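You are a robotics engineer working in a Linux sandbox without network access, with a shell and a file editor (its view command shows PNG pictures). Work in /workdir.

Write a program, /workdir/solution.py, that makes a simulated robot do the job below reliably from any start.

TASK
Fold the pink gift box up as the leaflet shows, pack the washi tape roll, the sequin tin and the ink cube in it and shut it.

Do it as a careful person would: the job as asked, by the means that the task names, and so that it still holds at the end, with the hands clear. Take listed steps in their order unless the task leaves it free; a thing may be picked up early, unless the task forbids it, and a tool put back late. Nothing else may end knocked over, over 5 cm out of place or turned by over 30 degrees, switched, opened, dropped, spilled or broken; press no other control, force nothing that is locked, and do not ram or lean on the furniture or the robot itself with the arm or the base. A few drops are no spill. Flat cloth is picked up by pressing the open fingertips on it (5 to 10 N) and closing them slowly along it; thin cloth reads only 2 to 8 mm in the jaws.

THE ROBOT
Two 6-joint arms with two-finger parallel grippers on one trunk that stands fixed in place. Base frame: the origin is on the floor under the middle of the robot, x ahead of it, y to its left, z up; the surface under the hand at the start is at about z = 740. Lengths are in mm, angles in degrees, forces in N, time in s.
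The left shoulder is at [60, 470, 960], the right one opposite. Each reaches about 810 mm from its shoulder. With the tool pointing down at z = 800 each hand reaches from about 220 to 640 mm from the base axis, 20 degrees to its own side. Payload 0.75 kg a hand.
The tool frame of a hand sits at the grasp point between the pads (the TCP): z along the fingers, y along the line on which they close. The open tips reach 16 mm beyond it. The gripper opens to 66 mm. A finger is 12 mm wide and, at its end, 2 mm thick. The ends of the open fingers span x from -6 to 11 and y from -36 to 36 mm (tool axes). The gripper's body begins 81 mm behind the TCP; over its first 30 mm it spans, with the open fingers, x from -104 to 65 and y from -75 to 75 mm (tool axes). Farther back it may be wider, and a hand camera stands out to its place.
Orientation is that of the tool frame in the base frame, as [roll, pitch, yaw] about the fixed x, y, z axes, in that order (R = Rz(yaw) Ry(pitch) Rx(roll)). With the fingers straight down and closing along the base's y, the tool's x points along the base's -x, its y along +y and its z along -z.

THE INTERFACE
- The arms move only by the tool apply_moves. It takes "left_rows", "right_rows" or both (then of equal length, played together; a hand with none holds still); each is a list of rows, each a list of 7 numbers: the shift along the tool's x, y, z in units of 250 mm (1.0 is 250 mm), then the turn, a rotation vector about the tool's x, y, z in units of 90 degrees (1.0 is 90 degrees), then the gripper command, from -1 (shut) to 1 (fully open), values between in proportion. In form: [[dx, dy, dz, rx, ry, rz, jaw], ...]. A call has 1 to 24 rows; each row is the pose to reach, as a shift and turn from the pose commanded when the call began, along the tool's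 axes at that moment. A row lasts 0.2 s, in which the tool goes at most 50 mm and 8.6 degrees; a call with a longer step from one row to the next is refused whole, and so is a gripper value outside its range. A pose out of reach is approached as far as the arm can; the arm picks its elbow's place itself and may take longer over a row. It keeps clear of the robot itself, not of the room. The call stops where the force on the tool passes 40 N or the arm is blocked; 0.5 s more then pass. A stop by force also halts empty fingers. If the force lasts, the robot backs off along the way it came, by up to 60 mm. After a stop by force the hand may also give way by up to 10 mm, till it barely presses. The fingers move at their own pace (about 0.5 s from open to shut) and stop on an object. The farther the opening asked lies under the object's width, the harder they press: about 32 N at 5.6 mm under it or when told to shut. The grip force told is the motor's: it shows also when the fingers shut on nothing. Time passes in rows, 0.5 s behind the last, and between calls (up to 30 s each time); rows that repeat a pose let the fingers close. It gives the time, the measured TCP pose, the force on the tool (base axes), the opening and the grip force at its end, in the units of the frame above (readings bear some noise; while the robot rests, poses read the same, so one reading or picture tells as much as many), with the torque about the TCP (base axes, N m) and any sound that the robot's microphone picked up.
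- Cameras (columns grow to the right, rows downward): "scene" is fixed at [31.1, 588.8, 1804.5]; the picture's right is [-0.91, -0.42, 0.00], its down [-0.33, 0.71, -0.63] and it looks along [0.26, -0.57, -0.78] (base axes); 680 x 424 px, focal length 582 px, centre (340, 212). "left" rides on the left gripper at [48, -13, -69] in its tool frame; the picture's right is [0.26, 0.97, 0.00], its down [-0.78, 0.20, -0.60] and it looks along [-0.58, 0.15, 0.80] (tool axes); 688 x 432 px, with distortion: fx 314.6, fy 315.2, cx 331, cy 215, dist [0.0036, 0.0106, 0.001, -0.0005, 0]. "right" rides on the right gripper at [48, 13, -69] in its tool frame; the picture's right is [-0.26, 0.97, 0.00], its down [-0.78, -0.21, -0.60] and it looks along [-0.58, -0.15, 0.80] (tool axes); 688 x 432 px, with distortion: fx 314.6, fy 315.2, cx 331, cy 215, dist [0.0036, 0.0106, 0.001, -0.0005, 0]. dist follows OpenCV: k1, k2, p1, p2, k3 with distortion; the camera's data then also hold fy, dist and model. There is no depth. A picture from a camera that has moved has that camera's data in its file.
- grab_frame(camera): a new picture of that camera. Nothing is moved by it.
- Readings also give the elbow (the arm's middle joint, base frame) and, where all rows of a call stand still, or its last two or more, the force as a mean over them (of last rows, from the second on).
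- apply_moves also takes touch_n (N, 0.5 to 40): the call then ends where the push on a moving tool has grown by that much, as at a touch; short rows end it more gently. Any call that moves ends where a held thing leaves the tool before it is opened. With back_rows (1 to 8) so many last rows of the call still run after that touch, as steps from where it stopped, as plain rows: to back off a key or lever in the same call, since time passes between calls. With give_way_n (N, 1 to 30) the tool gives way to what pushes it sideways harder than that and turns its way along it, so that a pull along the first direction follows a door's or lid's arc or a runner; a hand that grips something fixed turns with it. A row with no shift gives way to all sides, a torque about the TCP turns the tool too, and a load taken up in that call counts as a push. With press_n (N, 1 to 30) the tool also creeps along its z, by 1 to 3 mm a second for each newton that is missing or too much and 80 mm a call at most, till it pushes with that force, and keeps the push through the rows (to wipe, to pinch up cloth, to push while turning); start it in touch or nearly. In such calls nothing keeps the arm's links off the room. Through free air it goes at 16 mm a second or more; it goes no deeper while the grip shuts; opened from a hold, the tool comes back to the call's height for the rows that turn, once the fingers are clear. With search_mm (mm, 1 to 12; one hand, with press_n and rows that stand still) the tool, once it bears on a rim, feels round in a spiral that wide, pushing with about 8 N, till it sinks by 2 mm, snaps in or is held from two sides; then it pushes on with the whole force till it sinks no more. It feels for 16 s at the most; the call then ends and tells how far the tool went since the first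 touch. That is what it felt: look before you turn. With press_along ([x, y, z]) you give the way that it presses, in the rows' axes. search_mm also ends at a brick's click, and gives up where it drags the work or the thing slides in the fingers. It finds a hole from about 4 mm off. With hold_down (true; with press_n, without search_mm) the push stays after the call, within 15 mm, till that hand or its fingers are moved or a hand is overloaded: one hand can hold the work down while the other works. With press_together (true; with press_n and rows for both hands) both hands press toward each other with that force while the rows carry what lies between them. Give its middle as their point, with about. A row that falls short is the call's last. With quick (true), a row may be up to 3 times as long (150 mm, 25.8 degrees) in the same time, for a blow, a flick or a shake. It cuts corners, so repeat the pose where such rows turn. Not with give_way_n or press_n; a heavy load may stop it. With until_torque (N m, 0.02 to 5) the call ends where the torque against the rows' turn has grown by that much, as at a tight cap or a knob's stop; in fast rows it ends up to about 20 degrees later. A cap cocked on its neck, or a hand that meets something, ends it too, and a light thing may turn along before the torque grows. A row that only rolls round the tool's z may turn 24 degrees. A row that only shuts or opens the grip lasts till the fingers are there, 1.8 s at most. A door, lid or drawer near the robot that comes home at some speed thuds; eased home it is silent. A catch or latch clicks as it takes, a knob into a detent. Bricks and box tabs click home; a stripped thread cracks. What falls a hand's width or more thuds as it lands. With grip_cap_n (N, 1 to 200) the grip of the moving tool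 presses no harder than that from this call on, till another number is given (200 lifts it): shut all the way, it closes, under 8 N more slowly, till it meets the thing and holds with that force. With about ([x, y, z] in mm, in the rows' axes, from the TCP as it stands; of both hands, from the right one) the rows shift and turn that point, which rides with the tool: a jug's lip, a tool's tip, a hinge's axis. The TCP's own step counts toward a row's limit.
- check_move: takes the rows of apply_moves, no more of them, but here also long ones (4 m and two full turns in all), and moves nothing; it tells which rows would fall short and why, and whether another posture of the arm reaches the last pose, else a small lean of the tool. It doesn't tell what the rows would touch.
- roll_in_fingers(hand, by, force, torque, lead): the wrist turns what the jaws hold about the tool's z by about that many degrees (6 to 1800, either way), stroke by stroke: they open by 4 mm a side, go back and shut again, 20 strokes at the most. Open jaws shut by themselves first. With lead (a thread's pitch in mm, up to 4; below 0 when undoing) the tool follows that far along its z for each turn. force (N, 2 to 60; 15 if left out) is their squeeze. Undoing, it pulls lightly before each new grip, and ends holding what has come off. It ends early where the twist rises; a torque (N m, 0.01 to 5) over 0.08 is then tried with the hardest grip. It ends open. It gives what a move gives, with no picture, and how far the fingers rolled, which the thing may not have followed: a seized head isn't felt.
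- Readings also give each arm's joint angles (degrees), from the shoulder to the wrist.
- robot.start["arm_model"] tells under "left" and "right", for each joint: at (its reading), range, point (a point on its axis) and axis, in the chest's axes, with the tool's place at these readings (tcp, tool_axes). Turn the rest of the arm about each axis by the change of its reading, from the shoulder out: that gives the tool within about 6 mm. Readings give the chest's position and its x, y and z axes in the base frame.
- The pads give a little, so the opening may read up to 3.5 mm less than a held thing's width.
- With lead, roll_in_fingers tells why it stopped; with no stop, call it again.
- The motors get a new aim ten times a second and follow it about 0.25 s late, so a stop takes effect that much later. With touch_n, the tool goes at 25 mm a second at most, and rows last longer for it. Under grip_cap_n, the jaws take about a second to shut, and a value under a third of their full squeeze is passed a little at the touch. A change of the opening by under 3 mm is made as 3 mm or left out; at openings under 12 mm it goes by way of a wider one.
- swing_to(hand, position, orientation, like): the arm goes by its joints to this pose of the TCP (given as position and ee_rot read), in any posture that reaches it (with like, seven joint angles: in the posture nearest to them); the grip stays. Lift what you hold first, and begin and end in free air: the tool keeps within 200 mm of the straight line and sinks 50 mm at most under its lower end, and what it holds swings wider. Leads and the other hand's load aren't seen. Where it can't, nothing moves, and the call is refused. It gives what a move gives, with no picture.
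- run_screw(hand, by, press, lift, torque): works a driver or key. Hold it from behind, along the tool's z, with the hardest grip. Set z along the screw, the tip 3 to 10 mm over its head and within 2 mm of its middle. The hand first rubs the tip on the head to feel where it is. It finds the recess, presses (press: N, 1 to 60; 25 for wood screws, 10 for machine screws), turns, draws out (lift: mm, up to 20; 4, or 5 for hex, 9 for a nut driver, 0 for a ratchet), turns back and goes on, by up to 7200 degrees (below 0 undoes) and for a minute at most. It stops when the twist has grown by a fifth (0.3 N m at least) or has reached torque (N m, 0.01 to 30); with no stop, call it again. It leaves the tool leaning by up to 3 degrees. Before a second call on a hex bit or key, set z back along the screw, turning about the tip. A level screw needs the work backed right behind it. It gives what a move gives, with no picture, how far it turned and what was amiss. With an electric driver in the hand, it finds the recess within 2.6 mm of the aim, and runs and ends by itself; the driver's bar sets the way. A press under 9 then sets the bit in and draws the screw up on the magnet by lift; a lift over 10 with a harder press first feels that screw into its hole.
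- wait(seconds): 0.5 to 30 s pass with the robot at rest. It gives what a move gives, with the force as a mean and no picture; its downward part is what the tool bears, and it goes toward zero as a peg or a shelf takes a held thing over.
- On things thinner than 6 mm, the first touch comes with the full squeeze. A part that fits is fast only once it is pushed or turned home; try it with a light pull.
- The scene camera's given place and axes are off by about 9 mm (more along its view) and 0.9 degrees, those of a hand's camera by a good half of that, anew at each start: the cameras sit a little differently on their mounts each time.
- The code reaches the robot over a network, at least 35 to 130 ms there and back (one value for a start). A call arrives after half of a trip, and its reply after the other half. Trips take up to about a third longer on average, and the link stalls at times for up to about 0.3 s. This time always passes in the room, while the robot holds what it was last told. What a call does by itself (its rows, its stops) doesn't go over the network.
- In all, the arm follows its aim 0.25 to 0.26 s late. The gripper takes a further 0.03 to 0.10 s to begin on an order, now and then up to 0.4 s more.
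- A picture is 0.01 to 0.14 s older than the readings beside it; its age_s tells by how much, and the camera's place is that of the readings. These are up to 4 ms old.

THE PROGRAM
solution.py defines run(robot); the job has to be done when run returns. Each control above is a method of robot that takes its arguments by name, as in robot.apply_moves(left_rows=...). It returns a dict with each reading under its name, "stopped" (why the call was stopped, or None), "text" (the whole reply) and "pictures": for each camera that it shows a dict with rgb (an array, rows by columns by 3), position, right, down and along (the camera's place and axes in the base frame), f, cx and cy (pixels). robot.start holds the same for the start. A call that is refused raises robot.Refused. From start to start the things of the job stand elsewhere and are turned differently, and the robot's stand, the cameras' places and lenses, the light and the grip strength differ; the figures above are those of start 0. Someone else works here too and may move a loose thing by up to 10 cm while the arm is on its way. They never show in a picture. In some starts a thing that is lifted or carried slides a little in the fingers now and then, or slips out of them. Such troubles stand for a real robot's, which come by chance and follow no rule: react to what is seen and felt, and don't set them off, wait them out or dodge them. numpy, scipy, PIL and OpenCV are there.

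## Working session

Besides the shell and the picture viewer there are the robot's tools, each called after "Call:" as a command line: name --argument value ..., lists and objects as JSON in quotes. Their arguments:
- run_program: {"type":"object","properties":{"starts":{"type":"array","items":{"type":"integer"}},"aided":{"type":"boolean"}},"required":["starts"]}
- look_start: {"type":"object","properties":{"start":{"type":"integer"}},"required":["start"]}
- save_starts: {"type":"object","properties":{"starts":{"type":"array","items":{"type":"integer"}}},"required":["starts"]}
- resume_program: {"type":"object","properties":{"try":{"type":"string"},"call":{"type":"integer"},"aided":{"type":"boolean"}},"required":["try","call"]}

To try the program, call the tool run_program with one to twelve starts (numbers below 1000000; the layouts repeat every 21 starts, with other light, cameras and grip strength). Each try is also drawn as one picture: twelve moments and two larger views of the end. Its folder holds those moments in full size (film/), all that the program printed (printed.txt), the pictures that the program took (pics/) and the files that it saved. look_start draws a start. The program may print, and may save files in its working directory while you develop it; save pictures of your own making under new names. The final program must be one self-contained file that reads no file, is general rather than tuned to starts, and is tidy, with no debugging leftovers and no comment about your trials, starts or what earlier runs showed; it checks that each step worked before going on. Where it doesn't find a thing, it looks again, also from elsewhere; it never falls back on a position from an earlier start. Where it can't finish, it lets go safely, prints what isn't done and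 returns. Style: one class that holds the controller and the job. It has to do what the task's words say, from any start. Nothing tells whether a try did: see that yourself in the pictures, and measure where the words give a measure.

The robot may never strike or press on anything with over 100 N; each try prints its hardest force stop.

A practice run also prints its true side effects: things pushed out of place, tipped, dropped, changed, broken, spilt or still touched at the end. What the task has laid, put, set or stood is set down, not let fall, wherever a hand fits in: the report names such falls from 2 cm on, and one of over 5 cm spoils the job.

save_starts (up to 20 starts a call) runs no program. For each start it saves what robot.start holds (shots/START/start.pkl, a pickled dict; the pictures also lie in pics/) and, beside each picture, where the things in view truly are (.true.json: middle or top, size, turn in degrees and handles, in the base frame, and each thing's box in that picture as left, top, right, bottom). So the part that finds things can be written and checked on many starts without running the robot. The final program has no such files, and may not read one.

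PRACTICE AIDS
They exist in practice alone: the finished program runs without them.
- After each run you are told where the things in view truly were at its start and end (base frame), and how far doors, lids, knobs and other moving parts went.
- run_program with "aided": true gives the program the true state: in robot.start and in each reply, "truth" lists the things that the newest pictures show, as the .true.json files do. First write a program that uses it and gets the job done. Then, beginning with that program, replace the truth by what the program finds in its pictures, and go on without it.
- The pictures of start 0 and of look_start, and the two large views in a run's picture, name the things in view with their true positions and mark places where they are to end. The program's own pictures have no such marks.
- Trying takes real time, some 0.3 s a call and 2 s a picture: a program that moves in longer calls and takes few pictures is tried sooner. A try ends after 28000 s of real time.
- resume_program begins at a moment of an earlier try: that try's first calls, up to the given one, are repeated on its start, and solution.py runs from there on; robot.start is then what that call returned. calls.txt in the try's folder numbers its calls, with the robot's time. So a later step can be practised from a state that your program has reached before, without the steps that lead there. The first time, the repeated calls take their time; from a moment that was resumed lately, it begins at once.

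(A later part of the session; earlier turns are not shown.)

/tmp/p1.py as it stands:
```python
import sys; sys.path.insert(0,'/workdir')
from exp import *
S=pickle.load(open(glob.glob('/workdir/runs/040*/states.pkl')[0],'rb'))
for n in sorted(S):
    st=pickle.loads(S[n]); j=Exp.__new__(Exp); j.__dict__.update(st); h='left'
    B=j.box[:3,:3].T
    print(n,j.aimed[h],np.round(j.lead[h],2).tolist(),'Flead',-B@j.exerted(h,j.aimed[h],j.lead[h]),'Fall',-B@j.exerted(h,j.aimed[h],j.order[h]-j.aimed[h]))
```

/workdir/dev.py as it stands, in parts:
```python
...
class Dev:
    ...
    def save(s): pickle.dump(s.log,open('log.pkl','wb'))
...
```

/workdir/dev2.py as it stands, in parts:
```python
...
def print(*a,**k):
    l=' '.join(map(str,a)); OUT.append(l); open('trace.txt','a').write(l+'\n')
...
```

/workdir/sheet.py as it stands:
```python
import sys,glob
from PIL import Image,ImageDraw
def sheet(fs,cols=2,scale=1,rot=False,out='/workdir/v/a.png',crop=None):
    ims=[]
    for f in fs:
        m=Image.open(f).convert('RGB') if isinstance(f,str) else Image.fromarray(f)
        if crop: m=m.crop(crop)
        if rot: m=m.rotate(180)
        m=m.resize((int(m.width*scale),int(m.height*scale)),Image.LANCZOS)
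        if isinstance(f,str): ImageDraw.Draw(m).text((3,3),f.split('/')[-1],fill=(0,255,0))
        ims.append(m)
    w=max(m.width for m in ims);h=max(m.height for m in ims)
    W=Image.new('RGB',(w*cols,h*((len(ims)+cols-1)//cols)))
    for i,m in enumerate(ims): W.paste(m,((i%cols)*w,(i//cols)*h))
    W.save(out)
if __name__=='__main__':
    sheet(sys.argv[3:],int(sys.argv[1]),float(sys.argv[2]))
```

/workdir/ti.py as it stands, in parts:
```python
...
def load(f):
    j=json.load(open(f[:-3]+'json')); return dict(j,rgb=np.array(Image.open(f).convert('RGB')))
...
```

View /workdir/runs/095_start175/film.png

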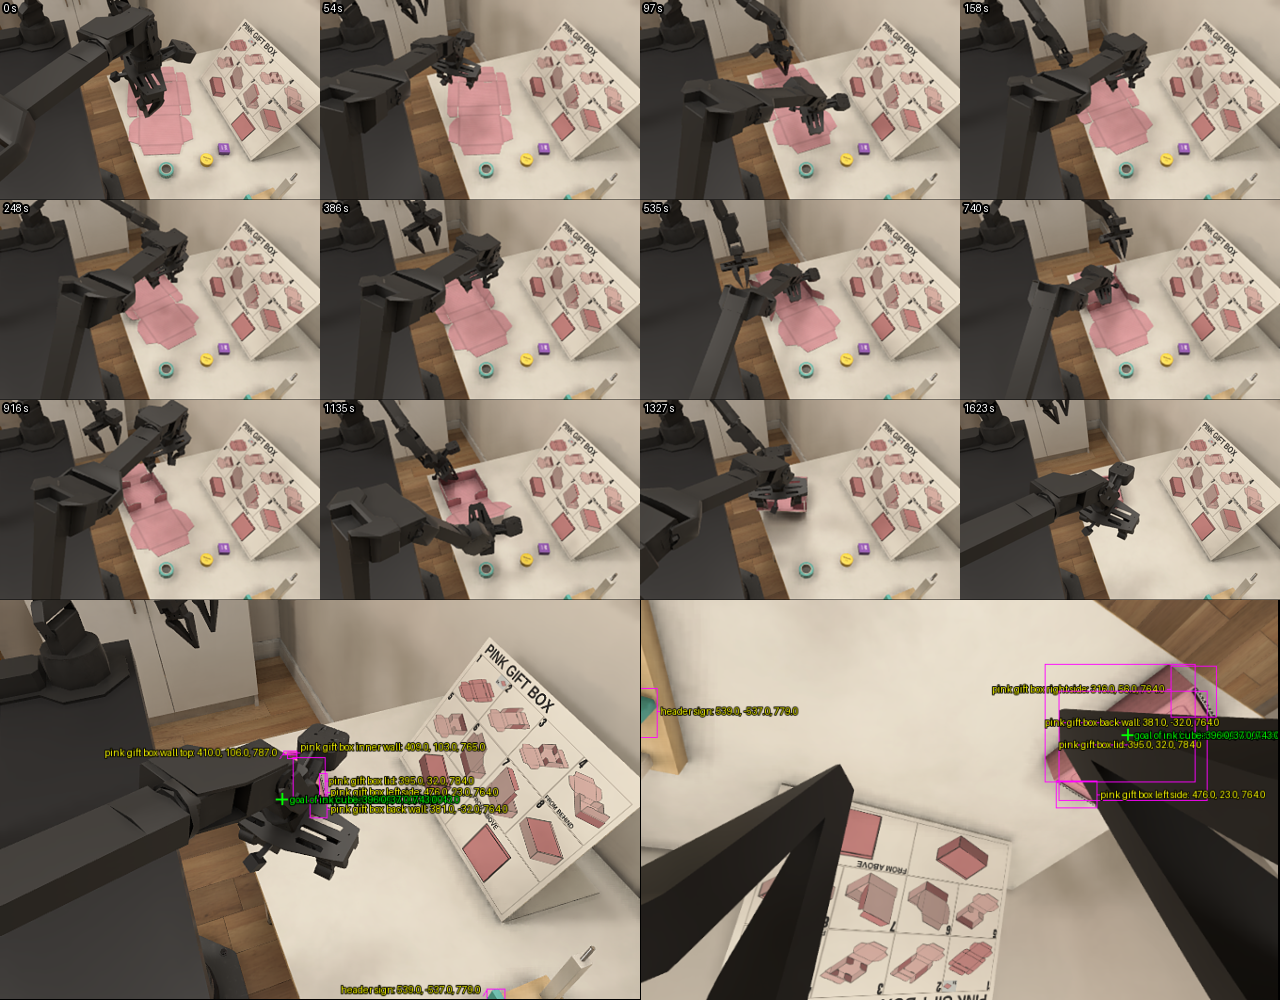

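```bash
cd /workdir && cat > chk.py <<'E'
import sys,glob,re,json
import numpy as np
from PIL import Image,ImageDraw
run=sys.argv[1]
ds=sorted(glob.glob(f'runs/{run}_start*'),key=lambda d:int(d.split('start')[1]))
def crop(f,target,half):
    j=json.load(open(f[:-3]+'json'))
    j=j.get('camera',j) if isinstance(j.get('camera',None),dict) else j
    p=np.array(target)-j['position']
    u=j['cx']+j['f']*(p@j['right'])/(p@j['along']); v=j['cy']+j['f']*(p@j['down'])/(p@j['along'])
    m=Image.open(f).convert('RGB').crop((int(u-half),int(v-half*0.8),int(u+half),int(v+half*0.8))).resize((260,208),Image.LANCZOS).rotate(180)
    return m
W=Image.new('RGB',(260*6,208*((2*len(ds)+5)//6)))
for i,d in enumerate(ds):
    fs=sorted(glob.glob(d+'/pics/*_*.png'),key=lambda f:int(f.split('/')[-1].split('_')[0]))
    n=[int(f.split('/')[-1].split('_')[0]) for f in fs]
    # the shut_lid step is the last long gap between pictures
    k=max(k for k in range(1,len(n)) if n[k]-n[k-1]>28)
    for jj,f in enumerate((fs[k-3],fs[-1])):
        m=crop(f,(392,32,760),170 if jj==0 else 110)
        ImageDraw.Draw(m).text((3,3),d.split('_')[-1]+' '+f.split('/')[-1],fill=(0,255,0))
        c=2*i+jj
        W.paste(m,((c%6)*260,(c//6)*208))
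W.save('v/a.png')
E
python chk.py 095
```

```text
(no output)
```

View /workdir/v/a.png

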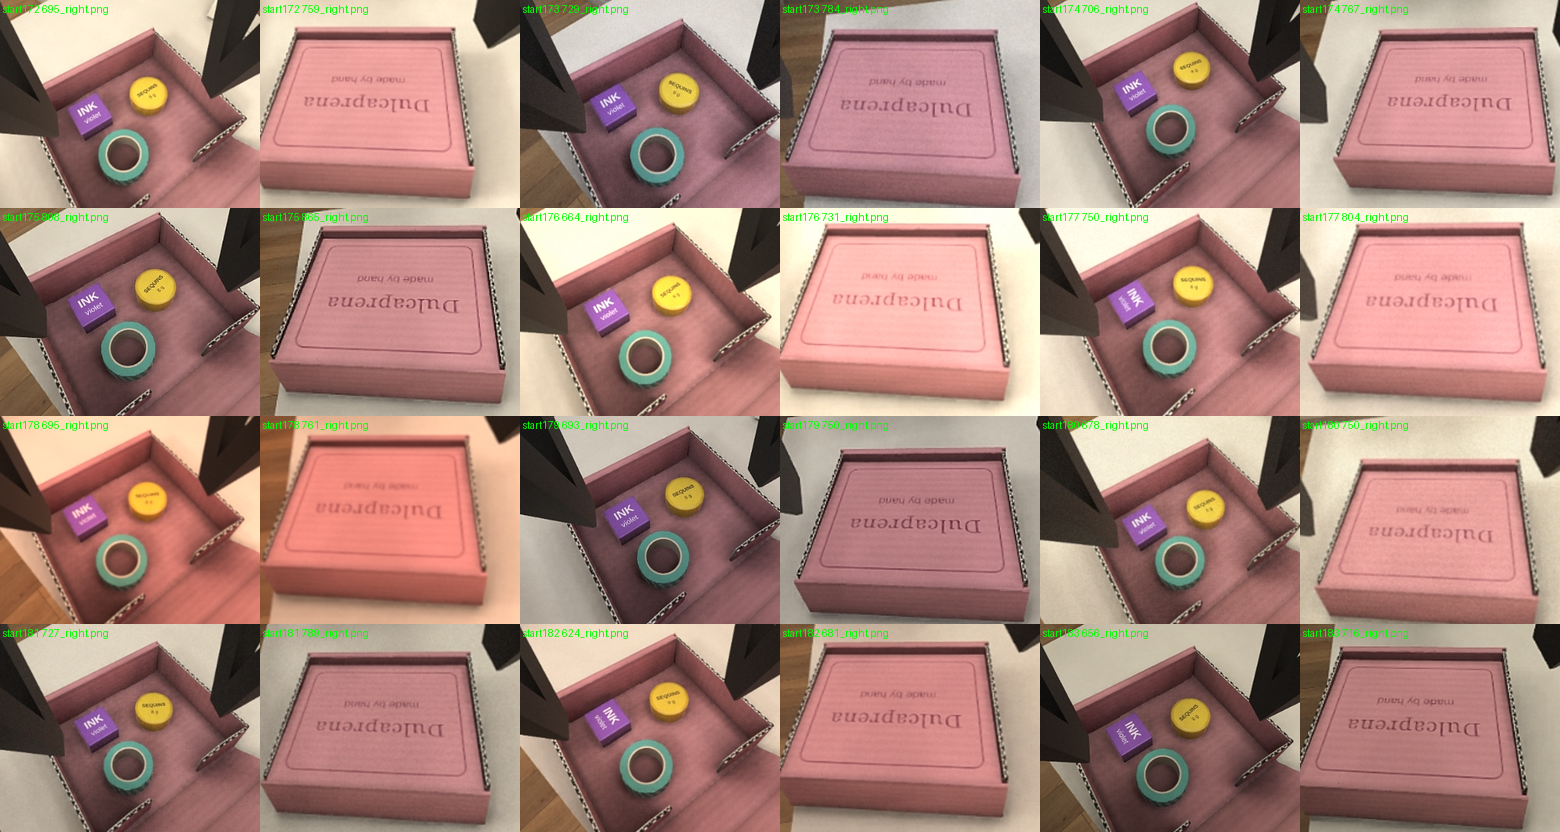

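```bash
cd /workdir && head -5 runs/095_start175/calls.txt; grep -n -i "stop" runs/095_start17[569]/calls.txt | cut -c1-300 | head; cat wrapper.py; cat probe.py; sed -n 1,200p dev2.py
```

```text
1 3.0 s apply_moves
2 5.8 s apply_moves
3 5.9 s grab_frame
4 9.6 s apply_moves
5 9.7 s grab_frame
import sys; sys.path.insert(0,'/workdir')
from dev2 import *
W=dict.fromkeys('roll_front seat_tabs raise_front shut_lid press_lid_home'.split(),'own')
W.update(dict.fromkeys('pinch_up press_side fold_ear raise_back overbend_wing pack'.split(),None))
def run(robot):
    start(robot,watch=W,most=5,limit=2100)
def run(robot):
    s=robot.start
    for k in ('clock','left_position','left_ee_rot','left_opening','left_contact_force','left_joint angles','right_position','right_opening'):
        print(k,s.get(k),end='; ')
    for c in ('scene','right','left'):
        robot.grab_frame(camera=c)
"""dev wrapper: logs estimates against the truth, saves states for resuming"""
import pickle,time,glob,sys,traceback
import main
from main import *
np.set_printoptions(precision=1,suppress=True,linewidth=200)
import builtins; OUT=[]
def print(*a,**k):
    l=' '.join(map(str,a)); OUT.append(l); open('trace.txt','a').write(l+'\n')
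main.print=print
TN={n:'pink gift box '+{'front':'front wall','rim':'wall top','inner':'inner wall','back':'back wall','flap':'lid flap'}.get(n,n).replace(' wing',' lid wing').replace('near','right').replace('far','left') for n in CREASES}
def sh(n): return {'front':'FW','rim':'RIM','inner':'IN','back':'BW','lid':'LID','flap':'FLAP'}.get(n) or n[0]+''.join(w[0].upper() for w in n.split()[1:])
class Wrap:
    def __init__(s,r,n=0): s.r=r; s.start=r.start; s.Refused=r.Refused; s.n=n; s.truth={}; s.got(r.start)
    def got(s,o):
        T=o.get('truth')
        if T is not None:
            for t in (T if isinstance(T,list) else T['things']): s.truth[t['name']]=dict(t,n=s.n)
    def __getattr__(s,k):
        f=getattr(s.r,k)
        def g(**a):
            t=time.time(); s.n+=1; o=f(**a); s.got(o); CALLS.append((s.n,k,time.time()-t,o.get('clock'),{x:y for x,y in o.items() if x not in('pictures','truth')},{x:y for x,y in a.items() if not x.endswith('rows')},[(f.name,f.lineno) for f in traceback.extract_stack() if f.filename.endswith('main.py')][2:])); return o
        return g
STATES={}; LOG=[]; CALLS=[]
class Dev(GiftBoxJob):
    last={}; watch=()
    def true_angles(s,since=0): return {n:s.robot.truth[TN[n]]['now'] for n in CREASES if TN[n] in s.robot.truth and s.robot.truth[TN[n]]['n']>=since}
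    def true_place(s):
        t=s.robot.truth.get('pink gift box')
        return None if t is None else np.r_[t['centre'][:2],t['yaw']%360-180]
    def note(s): STATES[s.robot.n]=pickle.dumps({k:v for k,v in s.__dict__.items() if k not in('robot','reply','q')})
    def dump(s): pickle.dump(LOG,open('log.pkl','wb')); pickle.dump(STATES,open('states.pkl','wb')); pickle.dump(CALLS,open('calls.pkl','wb'))
    def look(s,h):
        v=GiftBoxJob.look(s,h); v['n']=s.robot.n
        LOG.append(dict(n=s.robot.n,view={k:x for k,x in v.items() if k not in('light','shown','votes','hue','saturation','layers','coarse')},cam=s.camera(v),box=s.box,angles=dict(s.angles),truth=dict(s.robot.truth),tools={k:s.tool(k) for k in HANDS}))
        return v
    def fit(s,views,creases=(),lost=False):
        LOG[-1]['fit']=([v['n'] for v in views],tuple(creases))
        ok=GiftBoxJob.fit(s,views,creases,lost)
        if not ok: print(f'  #{s.robot.n} FIT FAILED',s.true_place(),place_of(s.box))
        return ok
    def calibrate(s,views):
        t=time.time(); ok=GiftBoxJob.calibrate(s,views); tp=s.true_place()
        s.gauge=np.zeros(3) if tp is None else place_of(s.box)-tp
        print(f'#{s.robot.n} cal',ok,place_of(s.box),'gauge',s.gauge,'offs',*s.offset.values(),f'{time.time()-t:.0f}s'); return ok
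    def report(s,tag,creases=(),since=0):
        T=s.true_angles(since); tp=s.true_place(); out=[]
        for n in CREASES:
            t=T.get(n)
            if n in creases or (t is not None and (abs(t-s.angles[n])>4 or abs(t-s.last.get(n,0))>3)):
                out.append(f"{sh(n)}{s.angles[n]:.0f}"+(f"({t:.0f})" if t is not None else ''))
        s.last={**s.last,**T}
        d='' if tp is None else place_of(s.box)-tp-s.gauge
        d='' if tp is None or np.abs(d).max()<2.5 else f'ERR{d}'
        print(f"#{s.robot.n} t{s.reply['clock']:.0f} {tag}:",place_of(s.box).round().astype(int),d,*out)
    most=4
    def take(s,title,creases,action):
        if s.tries[title]>=s.most or s.reply['clock']>s.limit: raise SystemExit
        s.note(); n0=s.robot.n; s.title=title
        try: GiftBoxJob.take(s,title,creases,action)
        finally: s.report(f'{title} (from {n0})',creases,s.robot.n-6)
        if title.startswith('pack'): print('   packed',{k[:4]:v for k,v in s.packed.items()},'true',{n[:4]:apply(inv(s.box),np.array(s.robot.truth[n]['centre'])+np.r_[s.gauge[:2],0]) for n in THINGS if n in s.robot.truth})
        s.note()
        if title in s.until: raise SystemExit
    until=(); limit=1e9
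    def back_off(s):
        print(f'  at #{s.robot.n}',[f'{f.name}:{f.lineno}' for f in traceback.extract_tb(sys.exc_info()[2])[1:4]])
        GiftBoxJob.back_off(s)
    def tell(s,tag,h,cam=None):
        n=s.robot.n; r=s.reply; b=s.box[:3,:3].T
        if cam=='scene': s.robot.grab_frame(camera=cam)
        elif cam: s.look(cam)
        T=s.true_angles(n+1); out=[f'{sh(k)}{t:.0f}' for k,t in T.items() if abs(t-s.last.get(k,0))>1.2]; s.last={**s.last,**{k:t for k,t in T.items() if abs(t-s.last.get(k,0))>1.2}}
        print(f'  #{n}',tag,h[0],apply(inv(s.box)@s.tool(h),(3,0,TIP)).round().astype(int).tolist(),'F',(b@r[h+'_contact_force']).round().astype(int).tolist(),'op',r[h+'_opening'],round(r[h+'_grip_force']),*out,*([s.true_place(),s.robot.truth['pink gift box']['tilt']] if cam else []),*[l for l in r['text'].split('\n') if 'heard' in l])
    def move(s,*a,**k):
        try: GiftBoxJob.move(s,*a,**k)
        finally:
            f=sys._getframe(1)
            if f.f_code.co_name in s.watch:
                for h in HANDS:
                    if h in k: s.tell(f'{f.f_code.co_name}:{f.f_lineno}',h,(h if s.watch[f.f_code.co_name]=='own' else s.watch[f.f_code.co_name]) if h==[x for x in HANDS if x in k][-1] else None)
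def start(robot,cls=Dev,run=None,call=None,**attrs):
    if run is None: j=cls(Wrap(robot))
    else:
        j=cls.__new__(cls); j.robot=Wrap(robot,call); j.q={}
        j.__dict__.update(pickle.loads(pickle.load(open(glob.glob(f'/workdir/runs/{run}*/states.pkl')[0],'rb'))[call]))
        c=j.clicks; j.read(robot.start); j.clicks=c; j.until=(); j.watch=()
    j.__dict__.update(attrs); t=time.time()
    try: j.work()
    except SystemExit: pass
    finally: j.dump(); builtins.print(f'real {time.time()-t:.0f}s cpu {time.process_time():.0f}s',[l[:110] for l in OUT if l[0]!=' '][-2:])
```

```bash
cd /workdir && cat an11.py; ls -d runs/08[1-9]* runs/09* | tr '\n' ' '; python an11.py 081 2>&1 | tail -40
```

```text
import pickle,glob,sys,numpy as np
from collections import defaultdict
M=defaultdict(list)
for run in sys.argv[1:]:
  for d in sorted(glob.glob(f'runs/{run}_*')):
    try: C=pickle.load(open(d+'/calls.pkl','rb'))
    except Exception as e: continue
    if len(C[0])<7: continue
    for n,k,t,clock,o,a,st in C:
        fn=[f for f,l in st if f not in('work','take','<lambda>','move','wait')]
        if k!='apply_moves' or not fn: continue
        for h in ('left','right'):
            F=np.array(o[h+'_contact_force']); M[(fn[0],fn[1] if len(fn)>1 and fn[1]=='pin' else '',h)].append((np.linalg.norm(F),F,d.split('/')[-1],n,bool(o['stopped'])))
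for k,v in sorted(M.items()):
    v.sort(key=lambda x:-x[0])
    if v[0][0]>26: print(k,len(v),'>30:',sum(x[0]>30 for x in v),[(round(x[0]),x[1].round().astype(int).tolist(),x[2][:3]+x[2][9:],x[3]) for x in v[:4]])
runs/081_start22 runs/081_start23 runs/081_start24 runs/081_start25 runs/081_start27 runs/081_start28 runs/081_start29 runs/081_start30 runs/081_start31 runs/081_start32 runs/081_start33 runs/081_start35 runs/082_start20 runs/082_start21 runs/082_start26 runs/082_start34 runs/082_start36 runs/082_start37 runs/082_start38 runs/082_start39 runs/082_start40 runs/082_start41 runs/082_start47 runs/082_start55 runs/086_start101 runs/086_start103 runs/086_start109 runs/086_start111 runs/086_start113 runs/086_start135 runs/086_start138 runs/086_start145 runs/086_start150 runs/086_start151 runs/086_start37 runs/086_start55 runs/087_start160 runs/087_start161 runs/087_start162 runs/087_start163 runs/087_start164 runs/087_start165 runs/087_start166 runs/087_start167 runs/087_start168 runs/087_start169 runs/087_start170 runs/087_start171 runs/088_start167 runs/089_start167 runs/090_start167 runs/091_start167 runs/092_start167 runs/093_start167 runs/094_start164 runs/094_start37 runs/095_start172 runs/095_start173 runs/095_start174 runs/095_start175 runs/095_start176 runs/095_start177 runs/095_start178 runs/095_start179 runs/095_start180 runs/095_start181 runs/095_start182 runs/095_start183 ('bring', '', 'left') 467 >30: 4 [(36, [-15, 17, 29], '08131', 275), (33, [-11, 15, 27], '08128', 194), (30, [-11, 13, 25], '08135', 84), (30, [-10, 10, 26], '08127', 251)]
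('bring', '', 'right') 467 >30: 2 [(32, [-14, -12, 26], '08133', 247), (30, [-10, -11, 26], '08123', 275), (30, [-12, -10, 25], '08128', 272), (29, [-11, -10, 25], '08122', 180)]
('pinch_up', '', 'left') 1021 >30: 14 [(35, [-12, 12, 30], '08133', 67), (35, [-12, 12, 30], '08124', 71), (34, [-13, 11, 30], '08131', 71), (34, [-12, 11, 30], '08127', 73)]
('press_side', '', 'left') 283 >30: 17 [(35, [-17, 6, 30], '08124', 199), (34, [-17, 7, 28], '08135', 244), (34, [-17, 5, 29], '08122', 209), (34, [-15, 5, 30], '08131', 214)]
('roll_front', '', 'left') 247 >30: 0 [(30, [7, -12, 26], '08130', 488), (29, [8, -13, 25], '08129', 407), (28, [4, -9, 26], '08131', 448), (27, [5, -12, 24], '08127', 400)]
('roll_front', '', 'right') 247 >30: 0 [(27, [-1, 5, 26], '08129', 405), (27, [0, 6, 26], '08130', 488), (26, [1, 6, 26], '08130', 486), (26, [-1, 4, 26], '08129', 403)]
('shut_lid', '', 'right') 490 >30: 0 [(27, [-10, -17, 18], '08130', 794), (16, [-7, -11, 10], '08130', 792), (11, [-2, -4, 10], '08130', 796), (11, [-4, -8, 5], '08129', 654)]
('slide_to', '', 'left') 263 >30: 0 [(27, [-10, 8, 24], '08131', 500), (25, [-6, 7, 24], '08123', 611), (25, [-4, 5, 24], '08125', 531), (25, [-4, 8, 23], '08129', 536)]
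```

```bash
cd /workdir && sed -n 1,330p p1.py
```

```text
"""Folds the pink gift box, packs the tape roll, the tin and the ink cube in it and shuts it.

The hand cameras are calibrated on the flat blank. From then on the robot fits a model
of the folded card to new pictures after every step and takes the first step of the
leaflet that the pictures show to be unfinished. Lengths are in mm, angles in degrees.
"""
import re
from collections import Counter, namedtuple
from itertools import product

import cv2
import numpy as np
from scipy.ndimage import map_coordinates
from scipy.optimize import least_squares
from scipy.spatial.transform import Rotation

HANDS = ("left", "right")
OTHER = {"left": "right", "right": "left"}
SIGN = {"left": 1, "right": -1}
X, Y, Z = np.eye(3)
TABLE_Z = 740.0

# ---------------------------------------------------------------- poses


def sin(degrees):
    return np.sin(np.radians(degrees))


def cos(degrees):
    return np.cos(np.radians(degrees))


def unit(v):
    v = np.asarray(v, float)
    return v / np.maximum(np.linalg.norm(v, axis=-1, keepdims=True), 1e-9)


def rot(axis, degrees=1.0):
    """Rotation about an axis, or by a rotation vector in degrees."""
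    return cv2.Rodrigues(np.radians(np.asarray(axis, float) * degrees))[0]


def rotvec(R):
    return Rotation.from_matrix(R).as_rotvec(degrees=True)


def pose(p=(0, 0, 0), R=np.eye(3)):
    T = np.eye(4)
    T[:3, :3], T[:3, 3] = R, p
    return T


def inv(T):
    return pose(-T[:3, :3].T @ T[:3, 3], T[:3, :3].T)


def apply(T, points):
    return np.asarray(points, float) @ T[:3, :3].T + T[:3, 3]


def turn_about(point, axis, degrees):
    R = rot(axis, degrees)
    return pose(point - R @ point, R)


def shifted(T, shift):
    return pose(shift) @ T


def backed(T, distance):
    """A tool pose drawn back along the fingers."""
    return T @ pose((0, 0, -distance))


def nudged(T, change):
    """A pose shifted and turned in place by a 6-vector."""
    return pose(T[:3, 3] + change[:3], rot(change[3:6]) @ T[:3, :3])


def blend(A, B, u):
    R = A[:3, :3] @ rot(rotvec(A[:3, :3].T @ B[:3, :3]) * u)
    return pose(A[:3, 3] + (B[:3, 3] - A[:3, 3]) * u, R)


def gap(A, B):
    """Distance and angle between two poses."""
    return np.linalg.norm(A[:3, 3] - B[:3, 3]), np.linalg.norm(rotvec(A[:3, :3].T @ B[:3, :3]))


def on_table(x, y, yaw):
    return pose((x, y, TABLE_Z), rot(Z, yaw))


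def place_of(T):
    return np.r_[T[:2, 3], rotvec(T[:3, :3])[2]]


# ---------------------------------------------------------------- arms and hands

JOINTS = [0, 1, 3, 4, 5, 6]
STICTION = np.array([0.13, 0.8, 0.45, 0.2, 0.2, 0.2])  # how far a joint rests short of its order
STIFFNESS = np.array([90, 265, 227, 25, 37, 20.0])  # N m per radian
TIP = 16.3
FULL_GRIP = {"grip_cap_n": 200}
MOUNT = {
    "left": pose((47.7, -12.5, -70.2), np.transpose(
        [(.2556, .9668, .0005), (-.7757, .2056, -.5967), (-.5770, .1521, .8025)])),
    "right": pose((47.7, 12.7, -69.0), np.transpose(
        [(-.2571, .9664, 0), (-.7757, -.2063, -.5964), (-.5764, -.1533, .8027)])),
}

# A point of a path: the tool's pose (or joint angles to swing to), the force to exert there,
# the opening, and the least and most that the motors are to press down.
Stop = namedtuple("Stop", "pose load jaw firm", defaults=((), None, None))


def arm_chain(start, hand):
    model = start["arm_model"][hand]
    chest = pose(start["chest position"], np.array(start["chest axes"]).T)
    tool = Rotation.from_matrix(np.array(model["tool_axes"]).T).as_matrix()
    limits = np.array(model["range"])[JOINTS] + [3, -3]
    limits[2, 0] = 19.0
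    return dict(at=np.array(model["at"])[JOINTS], limits=limits,
                points=apply(chest, np.array(model["point"])[JOINTS]),
                axes=unit(np.array(model["axis"])[JOINTS] @ chest[:3, :3].T),
                tool=chest @ pose(model["tcp"], tool))


def forward(chain, q):
    """The tool's pose and its Jacobian (mm and rad, per rad) at joint angles q."""
    T, points, axes = np.eye(4), [], []
    for point, axis, angle in zip(chain["points"], chain["axes"], q - chain["at"]):
        points.append(apply(T, point))
        axes.append(T[:3, :3] @ axis)
        T = T @ turn_about(point, axis, angle)
    T = T @ chain["tool"]
    return T, np.vstack([np.cross(axes, T[:3, 3] - points).T, np.transpose(axes)])


def inverse(chain, goal, q):
    """Joint angles near q for a tool pose, and by how much they miss it."""
    weight = np.array([1, 1, 1, 200, 200, 200.0])
    for _ in range(60):
        T, J = forward(chain, q)
        error = np.r_[goal[:3, 3] - T[:3, 3], np.radians(rotvec(goal[:3, :3] @ T[:3, :3].T))] * weight
        if np.linalg.norm(error) < 0.02:
            break
        J = J * weight[:, None]
        step = np.degrees(np.linalg.solve(J.T @ J + 9 * np.eye(6), J.T @ error))
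        q = np.clip(q + step * min(1, 15 / np.abs(step).max()), *chain["limits"].T)
    return q, np.linalg.norm(error)


def aim(heading, lean, roll=0.0):
    """Fingers down, leaned towards a heading; at roll 0 the camera trails."""
    return rot(Z, heading) @ rot(Y, -lean) @ np.diag([-1.0, 1, -1]) @ rot(Z, roll)


def tool_axes(fingers, closing, back):
    """The tool's axes from where the fingers point and close; the camera is on the side of back."""
    z = unit(fingers)
    x = unit(np.cross(closing, z))
    x = x if x @ back > 0 else -x
    return np.transpose([x, np.cross(z, x), z])


def placed(R, on_tool, point):
    """The tool pose that brings a point of the tool to a point."""
    return pose(np.asarray(point, float) - R @ on_tool, R)


def finger_at(R, point, side=0.0):
    """The tool pose that puts a fingertip, so far off the tool's middle, at a point."""
    return placed(R, (3, side, TIP), point)


def viewpoint(hand, target, R, distance):
    """The tool pose that shows a target in the part of the picture that the fingers leave clear."""
    return placed(R, MOUNT[hand][:3, 3] + distance * unit([-0.36, 0.1 * SIGN[hand], 0.93]), target)


def finger_points(sides=(-1, 1)):
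    """Points on the shut fingers, or on one, in the tool frame; the first is the middle of the tips."""
    return np.array([(3, 0, TIP)] + [
        (x, side * y, TIP - u) for u in range(0, 40, 2) for side in sides
        for x in (-2 - 0.19 * u, 8.1 + 0.21 * u) for y in (0.3, 1.6 + 0.43 * u)])


def finger_outline(opening):
    """Points, directions and outward normals of the fingers' outline near the tips."""
    points, along, outward = [], [], []
    for s in (-1, 1):
        y = s * (opening / 2 + 0.3)
        for u in np.arange(2.0, 24, 2):
            points += [(-2 - 0.19 * u, y, TIP - u), (8.1 + 0.21 * u, y + s * (1.3 + 0.43 * u), TIP - u)]
            along += [(-0.19, 0, -1), (0.21, s * 0.43, -1)]
            outward += [-X, X]
        for x in np.linspace(0, 6, 8):
            points.append((x, y, TIP))
            along.append(X)
            outward.append(Z)
    return np.array(points), np.array(along), np.array(outward)


def hand_spheres(hand, opening):
    """Spheres (x, y, z, radius) that fill out a gripper in its tool frame; twelve are the fingers."""
    fingers = [(3, side * (opening / 2 + 0.8 + 0.215 * u), TIP - u, 4 + 0.2 * u)
               for side in (-1, 1) for u in (4, 13, 24, 38, 56, 80)]
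    return np.array(fingers + [(5, y, -104, 29) for y in (-34, 0, 34)] + [
        (-78, 0, -108, 31), (-45, 0, -108, 31), (50, MOUNT[hand][1, 3], -83, 20),
        (0, 0, -150, 36), (0, 0, -200, 40)])


def room_distance(points):
    """How far points are from the robot's platform, the leaflet's place and the things on the right."""
    x, y, z = points.T
    height = z - TABLE_Z
    return np.min([np.hypot(np.maximum(x - 205, 0), np.maximum(height - 90, 0)),
                   0.87 * (600 + 0.57 * height - x),
                   np.hypot(np.maximum(y + 240, 0), np.maximum(height - 24, 0)),
                   np.hypot(np.maximum(y + 400, 0), np.maximum(height - 75, 0)),
                   np.linalg.norm(np.maximum([560 - x, y + 390, height - 185], 0), axis=0)], 0)


# ---------------------------------------------------------------- the box
# Box frame: origin on the table under the middle of the floor, y towards the
# front wall, x towards the far side wall.

CARD = 3.0


def both_halves(half):
    return half + [(-x, y) for x, y in half[::-1]]


def box_panels():
    """name: (parent, point on the crease, crease axis, flat outline)."""
    panels = {
        "floor": (None, None, None, both_halves([(81.5, -71.5), (81.5, 71.5)])),
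        "front": ("floor", (0, 71.5), X, both_halves([(83, 71.5), (83, 116.8)])),
        "rim": ("front", (0, 116.8), X, both_halves([(79, 116.8), (79, 123.3)])),
        "inner": ("rim", (0, 123.3), X, both_halves(
            [(79, 123.3), (76.7, 166.3), (64, 166.3), (62, 168.8), (28, 168.8), (26, 166.3)])),
        "back": ("floor", (0, -71.5), -X, both_halves([(81.5, -116.6), (81.5, -71.5)])),
        "lid": ("back", (0, -116.6), -X, both_halves([(77.8, -249.8), (77.8, -116.6)])),
        "flap": ("lid", (0, -249.8), -X, both_halves([(60.5, -285.5), (72.5, -249.8)])),
    }
    for side, s in (("far", 1), ("near", -1)):
        for name, parent, point, axis, outline in (
            ("side", "floor", (81.5, 0), -s * Y,
             [(81.5, -68.2), (126.6, -68.2), (126.6, 68.2), (81.5, 68.2)]),
            ("front ear", side + " side", (0, 68.2), X,
             [(85.5, 68.2), (124.6, 68.2), (124.6, 106.8), (115.6, 126.8), (85.5, 126.8)]),
            ("back ear", side + " side", (0, -68.2), -X,
             [(85.5, -120), (114.5, -120), (124.6, -101), (124.6, -68.2), (85.5, -68.2)]),
            ("wing", "lid", (77.1, 0), -s * Y,
             [(77.1, -243), (114, -228.5), (114, -165), (106.5, -148.5), (98, -136), (86.5, -125.8),
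              (77.1, -122.5)]),
        ):
            panels[side + " " + name] = (parent, (s * point[0], point[1]), axis,
                                         [(s * x, y) for x, y in outline][::s])
    return panels


def half_planes(outline):
    """The sides of an outline's convex hull, as rows (a, b, c) with a x + b y + c > 0 outside."""
    hull = cv2.convexHull(np.float32(outline))[:, 0].astype(float)
    out = unit(np.roll(hull, -1, 0) - hull) @ [[0, -1], [1, 0]]
    return np.resize(np.c_[out, -(hull * out).sum(1)], (7, 3))


PANELS = box_panels()
NAMES = list(PANELS)
CREASES = NAMES[1:]
FLAT = dict.fromkeys(CREASES, 0.0)
BOUNDS = np.array([half_planes(panel[3]) for panel in PANELS.values()])
CORNERS = [np.c_[panel[3], np.full(len(panel[3]), CARD / 2)] for panel in PANELS.values()]


def beyond(name, points):
    """How far points of the flat blank lie outside a panel."""
    bounds = BOUNDS[NAMES.index(name)]
    return (points[..., :2] @ bounds[:, :2].T + bounds[:, 2]).max(-1)


def panel_poses(angles):
    """For each panel, the map from the flat blank into the folded box frame."""
    poses = {"floor": np.eye(4)}
    for name in CREASES:
        parent, point, axis, _ = PANELS[name]
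        poses[name] = poses[parent] @ turn_about(np.r_[point, CARD / 2], axis, angles[name])
    return poses


def stacked(angles):
    return np.array(list(panel_poses(angles).values()))


def card_distance(poses, points):
    """How far points in the box frame are from the card."""
    nearest = np.full(len(points), np.inf)
    for name, T in poses.items():
        local = apply(inv(T), points)
        over = np.abs(local[:, 2] - CARD / 2) - CARD / 2
        nearest = np.minimum(nearest, np.hypot(np.maximum(beyond(name, local), 0), np.maximum(over, 0)))
    return nearest


def sprung_back(top):
    """The angle at which a crease rests after it was held at an angle."""
    return 0.655 * (top - 11)


def outline_points(step=4.0):
    """Points on the panels' rims: their panel, place, direction, and whether on a crease."""
    samples = []
    for index, (name, corners) in enumerate(zip(NAMES, CORNERS)):
        parent = PANELS[name][0]
        kin = [n for n, panel in PANELS.items() if panel[0] == name or n == parent]
        for a, b in zip(corners, np.roll(corners, -1, 0)):
            along = unit(b - a)
            for u in np.arange(2.5, np.linalg.norm(b - a) - 2, step):
                joined = [n for n in kin if beyond(n, a + along * u + np.cross(along, Z)) <= 0]
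                if parent not in joined:
                    samples.append((index, a + along * u, along, bool(joined)))
    return [np.array(column) for column in zip(*samples)]


OUTLINE = outline_points()
```

```bash
cd /workdir && cat > seq.py <<'E'
import sys,glob
d=glob.glob(f'runs/{sys.argv[1]}')[0]; a,b=int(sys.argv[2]),int(sys.argv[3])
L=[l.split() for l in open(d+'/calls.txt')]
out=[];t0=0
for l in L:
    n,t,k=int(l[0]),float(l[1]),l[3]
    if a<=n<=b:
        if k=='grab_frame':
            f=glob.glob(f'{d}/pics/{n:03d}_*.png'); out.append(f'[{n}{f[0].split("_")[-1][0].upper() if f else ""}]')
        elif k=='wait': out.append(f'W{n}')
        else: out.append(f'{t-t0:.1f}')
    t0=t
print(' '.join(out).replace('] [','][').replace('W','\nW'))
E
python seq.py 095_start179 230 400; echo; python seq.py 095_start175 230 420
```

```text
1.4 2.4 2.0 1.9 1.0 1.0 
W236 2.9 2.2 3.6 [240] 2.4 [242] 4.6 1.4 1.0 1.0 1.2 2.4 2.6 4.6 [251] 2.3 [253] 4.6 1.4 1.0 3.0 [258] 3.3 1.4 2.4 2.1 1.8 
W264 2.9 2.2 3.0 [268] 4.7 [270L] 4.5 3.4 1.5 1.8 1.6 1.4 1.8 3.2 3.4 [280] 3.5 [282] 4.1 1.4 2.8 [286] 2.7 1.4 2.4 2.0 1.9 1.0 1.0 
W294 2.9 2.2 3.6 [298] 2.3 [300] 4.6 1.4 3.0 [304] 3.2 1.4 1.0 1.0 1.2 2.4 2.0 1.9 1.0 1.0 
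W315 2.9 2.2 2.6 [319] 3.7 [321] 4.8 1.2 1.0 1.0 1.0 1.0 1.0 [329] 2.6 1.2 2.8 2.8 
W334 2.3 1.0 1.6 1.7 5.1 [340] 2.3 [342] 5.9 1.2 1.0 0.9 1.0 1.0 1.0 [350] 2.4 1.2 3.3 3.7 
W355 2.4 1.6 1.8 5.0 [360] 1.1 [362] 4.3 1.4 3.0 [366] 3.8 1.2 2.8 1.0 1.0 1.0 1.0 1.0 2.8 2.2 4.6 [378] 4.5 [380] 4.2 1.4 2.9 [384] 5.0 1.2 4.5 
W388 3.4 2.0 3.6 [392] 4.7 [394] 4.7 1.4 2.8 [398] 5.2 1.2

3.7 [231] 3.2 0.9 2.8 5.3 3.8 2.0 [238] 2.3 [240R] 4.4 1.4 2.8 [244L] 3.9 0.9 1.1 1.0 1.0 1.0 0.9 2.8 1.4 1.2 1.2 
W256 3.6 2.2 4.6 [260] 4.5 [262] 5.5 1.4 2.9 [266] 3.5 1.3 1.2 3.2 2.6 3.8 [273] 5.0 [275] 4.8 1.3 1.0 1.0 3.0 [281R] 3.7 1.1 1.0 2.8 1.4 1.2 1.0 3.2 2.6 3.4 [292] 3.7 [294] 5.4 3.2 1.4 2.0 1.6 1.4 1.8 3.2 3.6 [304] 3.5 [306] 4.2 1.4 0.9 3.0 [311] 4.1 1.4 2.6 2.1 1.8 
W317 2.9 2.2 3.4 [321] 3.7 [323] 4.7 1.3 1.0 2.8 [328] 3.3 1.4 1.0 2.6 2.0 1.9 1.0 1.0 0.9 1.0 
W339 2.9 2.2 3.6 [343] 2.6 [345] 4.7 4.6 1.4 2.0 1.6 1.3 1.4 1.8 3.6 3.6 [356] 4.8 [358] 4.2 1.4 1.0 2.8 [363] 3.3 1.3 1.0 2.4 2.0 1.9 1.0 
W371 2.8 2.4 3.0 [375] 3.7 [377] 4.5 1.4 2.8 [381] 2.7 1.4 1.0 2.4 2.0 1.9 1.0 0.9 
W390 2.9 2.2 3.6 [394] 2.3 [396] 5.9 1.2 1.0 1.0 1.0 [402] 2.4 1.1 2.8 3.3 4.9 2.3 2.6 5.0 [411] 1.5 [413] 5.8 1.2 1.0 1.0 0.9 1.0 1.0
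```

```bash
cd /workdir && python seq.py 095_start179 150 240; echo; python seq.py 095_start175 150 240; echo;  python seq.py 095_start176 20 70
```

```text
3.6 2.2 [152] 1.1 [154] 4.4 4.7 1.3 1.9 1.1 1.2 3.3 3.4 [163L] 4.7 [165R] 4.1 1.4 1.0 2.8 [170] 4.8 1.0 3.2 1.4 1.2 1.2 
W177 3.6 2.2 3.6 [181] 4.6 [183] 5.2 3.4 1.4 1.8 1.2 1.2 1.0 3.3 3.6 [193] 3.7 [195] 3.9 1.0 2.8 5.2 4.0 2.0 [202] 2.3 [204] 4.4 1.5 0.9 1.0 2.8 [210] 3.9 1.2 2.8 1.4 1.2 1.2 1.2 
W218 3.7 2.2 4.6 [222] 4.5 [224] 5.5 1.4 2.8 [228] 3.3 1.4 2.4 2.0 1.9 1.0 1.0 
W236 2.9 2.2 3.6 [240]

1.8 2.2 [152] 1.1 [154] 4.5 4.6 1.4 1.8 1.6 1.4 1.4 3.4 3.6 [164] 4.7 [166] 3.1 1.0 0.9 1.0 3.4 5.2 3.9 2.1 [175] 2.3 [177] 4.4 3.3 1.5 1.9 1.2 1.2 3.2 4.7 [186R] 4.7 [188] 2.7 1.0 1.0 1.0 0.9 1.0 1.0 3.2 5.2 3.8 2.2 [200L] 2.3 [202] 4.5 1.4 3.0 [206] 3.9 0.9 3.0 1.4 1.2 1.3 
W213 3.6 2.2 4.6 [217] 4.5 [219] 5.4 3.4 1.4 1.8 1.2 1.2 1.2 3.2 3.6 [229] 3.7 [231] 3.2 0.9 2.8 5.3 3.8 2.0 [238] 2.3 [240R]

[20] 4.3 [22R] 3.4 [24] 7.9 [26R] 2.8 [28] 4.0 3.4 1.5 2.0 1.5 1.4 1.4 1.2 2.7 2.6 5.0 [40] 4.9 [42] 2.4 1.2 1.2 [46] 2.4 1.3 3.5 
W50 2.6 1.6 1.8 1.9 [55R] 1.1 [57] 2.7 1.2 1.1 [61] 2.4 1.2 3.5 2.6 2.6 
W67 3.0 1.6 1.9
```

```bash
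cd /workdir && cat > probe.py <<'E'
def run(robot):
    s=robot.start
    print(s['text'][:900].replace('\n',' | '))
    for c in ('scene','right','left'):
        robot.grab_frame(camera=c)
E
cp probe.py solution.py
```

```text
(no output)
```

Call:
resume_program --try "095_start179" --call 247

```text
start 179: the program ran to its end; ended at 520 s after 3 calls; force stops 1, the hardest at 40 N; side effects: none; picture: runs/096_start179/film.png
truly, at the start (base frame, mm): pink gift box middle [479.0, 24.0, 741.0], turned 177.0 degrees; washi tape roll middle [385.0, -322.0, 750.0], turned -61.0 degrees; pink gift box inside top [479.0, 23.0, 743.0], turned 177.0 degrees; sequin tin middle [479.0, -322.0, 750.0], turned -64.0 degrees; ink cube middle [561.0, -334.0, 750.0], turned -99.0 degrees; price board middle [409.0, -487.0, 777.0], turned -90.0 degrees; pink gift box lid flap middle [465.0, -243.0, 741.0], turned to 0.0 degrees (shut 90.0, open 0.0); header sign middle [489.0, -487.0, 779.0], turned -90.0 degrees; ball nut middle [329.0, -455.0, 752.0], turned -90.0 degrees; stand post middle [574.0, -452.0, 835.0], turned -90.0 degrees; parts holder middle [492.0, -487.0, 752.0], turned -90.0 degrees; pink gift box right lid wing middle [376.0, -157.0, 741.0], turned to 0.0 degrees (shut 90.0, open 0.0); ball nut middle [329.0, -519.0, 752.0], turned -90.0 degrees; pink gift box lid middle [470.0, -159.0, 741.0], turned to 0.0 degrees (shut 90.0, open 0.0); stand post middle [574.0, -522.0, 835.0], turned -90.0 degrees; pink gift box left lid wing middle [563.0, -166.0, 741.0], turned to 0.0 degrees (shut 90.0, open 0.0)
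truly, at the end (base frame, mm): pink gift box middle [429.0, 42.0, 741.0], turned -175.0 degrees; washi tape roll middle [385.0, -322.0, 750.0], turned -61.0 degrees; pink gift box inside top [429.0, 41.0, 743.0], turned -175.0 degrees; sequin tin middle [479.0, -322.0, 750.0], turned -64.0 degrees; ink cube middle [561.0, -334.0, 750.0], turned -99.0 degrees; pink gift box right side middle [347.0, 35.0, 764.0], turned to 88.1 degrees (shut 90.0, open 0.0); pink gift box left side middle [509.0, 50.0, 764.0], turned to 92.7 degrees (shut 90.0, open 0.0); pink gift box right front ear middle [369.0, 105.0, 765.0], turned to 90.2 degrees (shut 90.0, open 0.0); pink gift box back wall middle [438.0, -52.0, 742.0], turned to 0.1 degrees (shut 90.0, open 0.0); pink gift box front wall middle [420.0, 136.0, 742.0], turned to 0.2 degrees (shut 90.0, open 0.0); pink gift box right back ear middle [340.0, -55.0, 763.0], turned to -37.4 degrees (shut 90.0, open 0.0); pink gift box wall top middle [418.0, 162.0, 742.0], turned to 0.9 degrees (shut 90.0, open 0.0); pink gift box left back ear middle [533.0, -37.0, 765.0], turned to -38.3 degrees (shut 90.0, open 0.0); pink gift box left front ear middle [517.0, 143.0, 765.0], turned to -33.6 degrees (shut 90.0, open 0.0); pink gift box inner wall middle [416.0, 187.0, 743.0], turned to 0.9 degrees (shut 90.0, open 0.0); pink gift box lid middle [446.0, -140.0, 742.0], turned to -0.1 degrees (shut 90.0, open 0.0)
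truly, parts that move: pink gift box lid flap turns from 90 (shut) to 0 (open) degrees: 0 at the start, 0 to 0.4 on the way, 0.4 at the end; pink gift box right lid wing turns from 90 (shut) to 0 (open) degrees: 0 at the start, 0 to 0.6 on the way, 0.6 at the end; pink gift box lid turns from 90 (shut) to 0 (open) degrees: 0 at the start, -0.1 to 0 on the way, -0.1 at the end; pink gift box left lid wing turns from 90 (shut) to 0 (open) degrees: 0 at the start, 0 to 0.6 on the way, 0.6 at the end; pink gift box right back ear turns from 90 (shut) to 0 (open) degrees: 0 at the start, -67.6 to 0.1 on the way, -37.4 at the end; pink gift box right side turns from 90 (shut) to 0 (open) degrees: 0 at the start, 0 to 157.3 on the way, 88.1 at the end; pink gift box right front ear turns from 90 (shut) to 0 (open) degrees: -0 at the start, -59.3 to 159.7 on the way, 90.2 at the end; pink gift box front wall turns from 90 (shut) to 0 (open) degrees: -0 at the start, -0 to 1 on the way, 0.2 at the end
clock: 519.3 | left_position: [421.6, 30.8, 758.9] | left_ee_rot: [150.0, 0.2, 15.7] | left_contact_force: [0.2, -0.6, 1.1] | left_wrist_torque: [-0.02, -0.11, 0.07] | left_opening: 0.0 | left_grip_force: 0.1 | left_joint angles: [45.6, 45.0, 0.0, 86.4, 33.9, 25.7, -146.5] | left_elbow: [237.9, 287.9, 1130.0] | right_position: [376.7, -87.4, 925.8] | right_ee_rot: [-178.4, 17.2, -104.2] | right_contact_force: [-1.0, -1.1, -0.7] | right_wrist_torque: [0.17, -0.14, -0.01] | right_opening: 65.9 | right_grip_force: 0.1 | right_joint angles: [47.8, 20.3, 0.0, 90.0, 8.1, 54.0, -31.7] | right_elbow: [168.0, -351.7, 1220.8] | left joints allow a turn about the tool's z of: [30.0, -320.0] | chest position: [0.2, -0.0, 959.9] | chest axes: [[1.0, 0.0, 0.0], [0.0, 1.0, 0.0], [0.0, 0.0, 1.0]]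 | stops so far: 1, the hardest at 40 N | stopped in row 3 (left hand): the force on the tool passed its limit at 40 N (the readings are from after the
```

Call:
resume_program --try "095_start175" --call 269

```text
start 175: the program ran to its end; ended at 536 s after 3 calls; force stops 1, the hardest at 40 N; side effects: gift box is still touched; gift box right front ear is still touched; picture: runs/097_start175/film.png
truly, at the start (base frame, mm): pink gift box middle [470.0, 31.0, 741.0], turned 162.0 degrees; washi tape roll middle [372.0, -304.0, 750.0], turned -100.0 degrees; pink gift box inside top [470.0, 29.0, 743.0], turned 162.0 degrees; sequin tin middle [507.0, -318.0, 750.0], turned -42.0 degrees; ink cube middle [581.0, -301.0, 750.0], turned -112.0 degrees; pink gift box right side middle [371.0, 63.0, 741.0], turned to 0.0 degrees (shut 90.0, open 0.0); pink gift box right back ear middle [342.0, -26.0, 741.0], turned to 0.0 degrees (shut 90.0, open 0.0); pink gift box right front ear middle [402.0, 155.0, 741.0], turned to -0.0 degrees (shut 90.0, open 0.0); pink gift box back wall middle [441.0, -59.0, 741.0], turned to -0.0 degrees (shut 90.0, open 0.0); pink gift box front wall middle [500.0, 120.0, 741.0], turned to -0.0 degrees (shut 90.0, open 0.0); pink gift box right lid wing middle [323.0, -117.0, 741.0], turned to 0.0 degrees (shut 90.0, open 0.0); pink gift box wall top middle [508.0, 145.0, 741.0], turned to -0.0 degrees (shut 90.0, open 0.0); pink gift box inner wall middle [516.0, 169.0, 741.0], turned to 0.0 degrees (shut 90.0, open 0.0); pink gift box lid middle [413.0, -143.0, 741.0], turned to 0.0 degrees (shut 90.0, open 0.0); pink gift box lid flap middle [387.0, -224.0, 741.0], turned to 0.0 degrees (shut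 90.0, open 0.0); pink gift box left side middle [569.0, -2.0, 741.0], turned to 0.0 degrees (shut 90.0, open 0.0)
truly, at the end (base frame, mm): pink gift box middle [426.0, 50.0, 742.0], turned -173.0 degrees; washi tape roll middle [372.0, -304.0, 750.0], turned -100.0 degrees; pink gift box inside top [426.0, 49.0, 743.0], turned -173.0 degrees; sequin tin middle [507.0, -318.0, 750.0], turned -42.0 degrees; ink cube middle [581.0, -301.0, 750.0], turned -112.0 degrees; pink gift box right front ear middle [315.0, 129.0, 761.0], turned to -33.1 degrees (shut 90.0, open 0.0); pink gift box left side middle [506.0, 60.0, 764.0], turned to 92.7 degrees (shut 90.0, open 0.0); pink gift box right side middle [342.0, 40.0, 764.0], turned to 81.4 degrees (shut 90.0, open 0.0); pink gift box front wall middle [414.0, 144.0, 741.0], turned to 0.1 degrees (shut 90.0, open 0.0); pink gift box back wall middle [438.0, -43.0, 742.0], turned to -0.1 degrees (shut 90.0, open 0.0); pink gift box wall top middle [411.0, 169.0, 742.0], turned to -0.0 degrees (shut 90.0, open 0.0); pink gift box left back ear middle [532.0, -25.0, 765.0], turned to -38.1 degrees (shut 90.0, open 0.0); pink gift box right back ear middle [336.0, -49.0, 761.0], turned to -41.3 degrees (shut 90.0, open 0.0); pink gift box inner wall middle [408.0, 195.0, 742.0], turned to -0.0 degrees (shut 90.0, open 0.0); pink gift box lid middle [449.0, -132.0, 742.0], turned to -0.0 degrees (shut 90.0, open 0.0); pink gift box left lid wing middle [543.0, -123.0, 742.0], turned to 1.1 degrees (shut 90.0, open 0.0)
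truly, parts that move: pink gift box right side turns from 90 (shut) to 0 (open) degrees: 0 at the start, 0 to 158.5 on the way, 81.4 at the end; pink gift box right back ear turns from 90 (shut) to 0 (open) degrees: 0 at the start, -71.4 to 0.1 on the way, -41.3 at the end; pink gift box right front ear turns from 90 (shut) to 0 (open) degrees: -0 at the start, -67 to 0.2 on the way, -33.1 at the end; pink gift box back wall turns from 90 (shut) to 0 (open) degrees: -0 at the start, -0.3 to 3.4 on the way, -0.1 at the end; pink gift box front wall turns from 90 (shut) to 0 (open) degrees: -0 at the start, -0 to 1.3 on the way, 0.1 at the end; pink gift box right lid wing turns from 90 (shut) to 0 (open) degrees: 0 at the start, 0 to 0.8 on the way, 0.8 at the end; pink gift box wall top turns from 90 (shut) to 0 (open) degrees: -0 at the start, -0 to -0 on the way, -0 at the end; pink gift box inner wall turns from 90 (shut) to 0 (open) degrees: 0 at the start, 0 to 0 on the way, -0 at the end
clock: 535.5 | left_position: [262.4, 130.2, 769.5] | left_ee_rot: [-178.6, 53.0, 85.9] | left_contact_force: [-2.4, 1.1, 3.9] | left_wrist_torque: [0.26, -0.19, 0.16] | left_opening: 13.3 | left_grip_force: 0.2 | left_joint angles: [39.7, 32.5, 0.0, 133.6, 113.4, 46.2, -163.0] | left_elbow: [223.1, 335.1, 1181.0] | right_position: [428.2, 54.5, 755.4] | right_ee_rot: [150.5, -0.8, 177.2] | right_contact_force: [0.3, -0.3, 3.1] | right_wrist_torque: [0.02, -0.06, 0.02] | right_opening: 0.0 | right_grip_force: 24.8 | right_joint angles: [49.4, 60.3, 0.0, 54.8, 26.5, 44.4, 36.6] | right_elbow: [249.1, -250.2, 1056.9] | left joints allow a turn about the tool's z of: [10.0, -230.0] | chest position: [-0.2, -0.2, 960.0] | chest axes: [[1.0, 0.0, 0.0002], [0.0, 1.0, 0.0001], [-0.0002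, -0.0001, 1.0]] | stops so far: 1, the hardest at 40 N | stopped in row 2 (left hand): the force on the tool passed its limit at 40 N (the readings are
```

```bash
cd /workdir && cp main.py solution.py && ls runs | tail -3 && python sheet.py 3 0.75 $(ls runs/096*/pics/*.png | tail -3) $(ls runs/097*/pics/*.png | tail -3)
```

```text
095_start183
096_start179
097_start175
```

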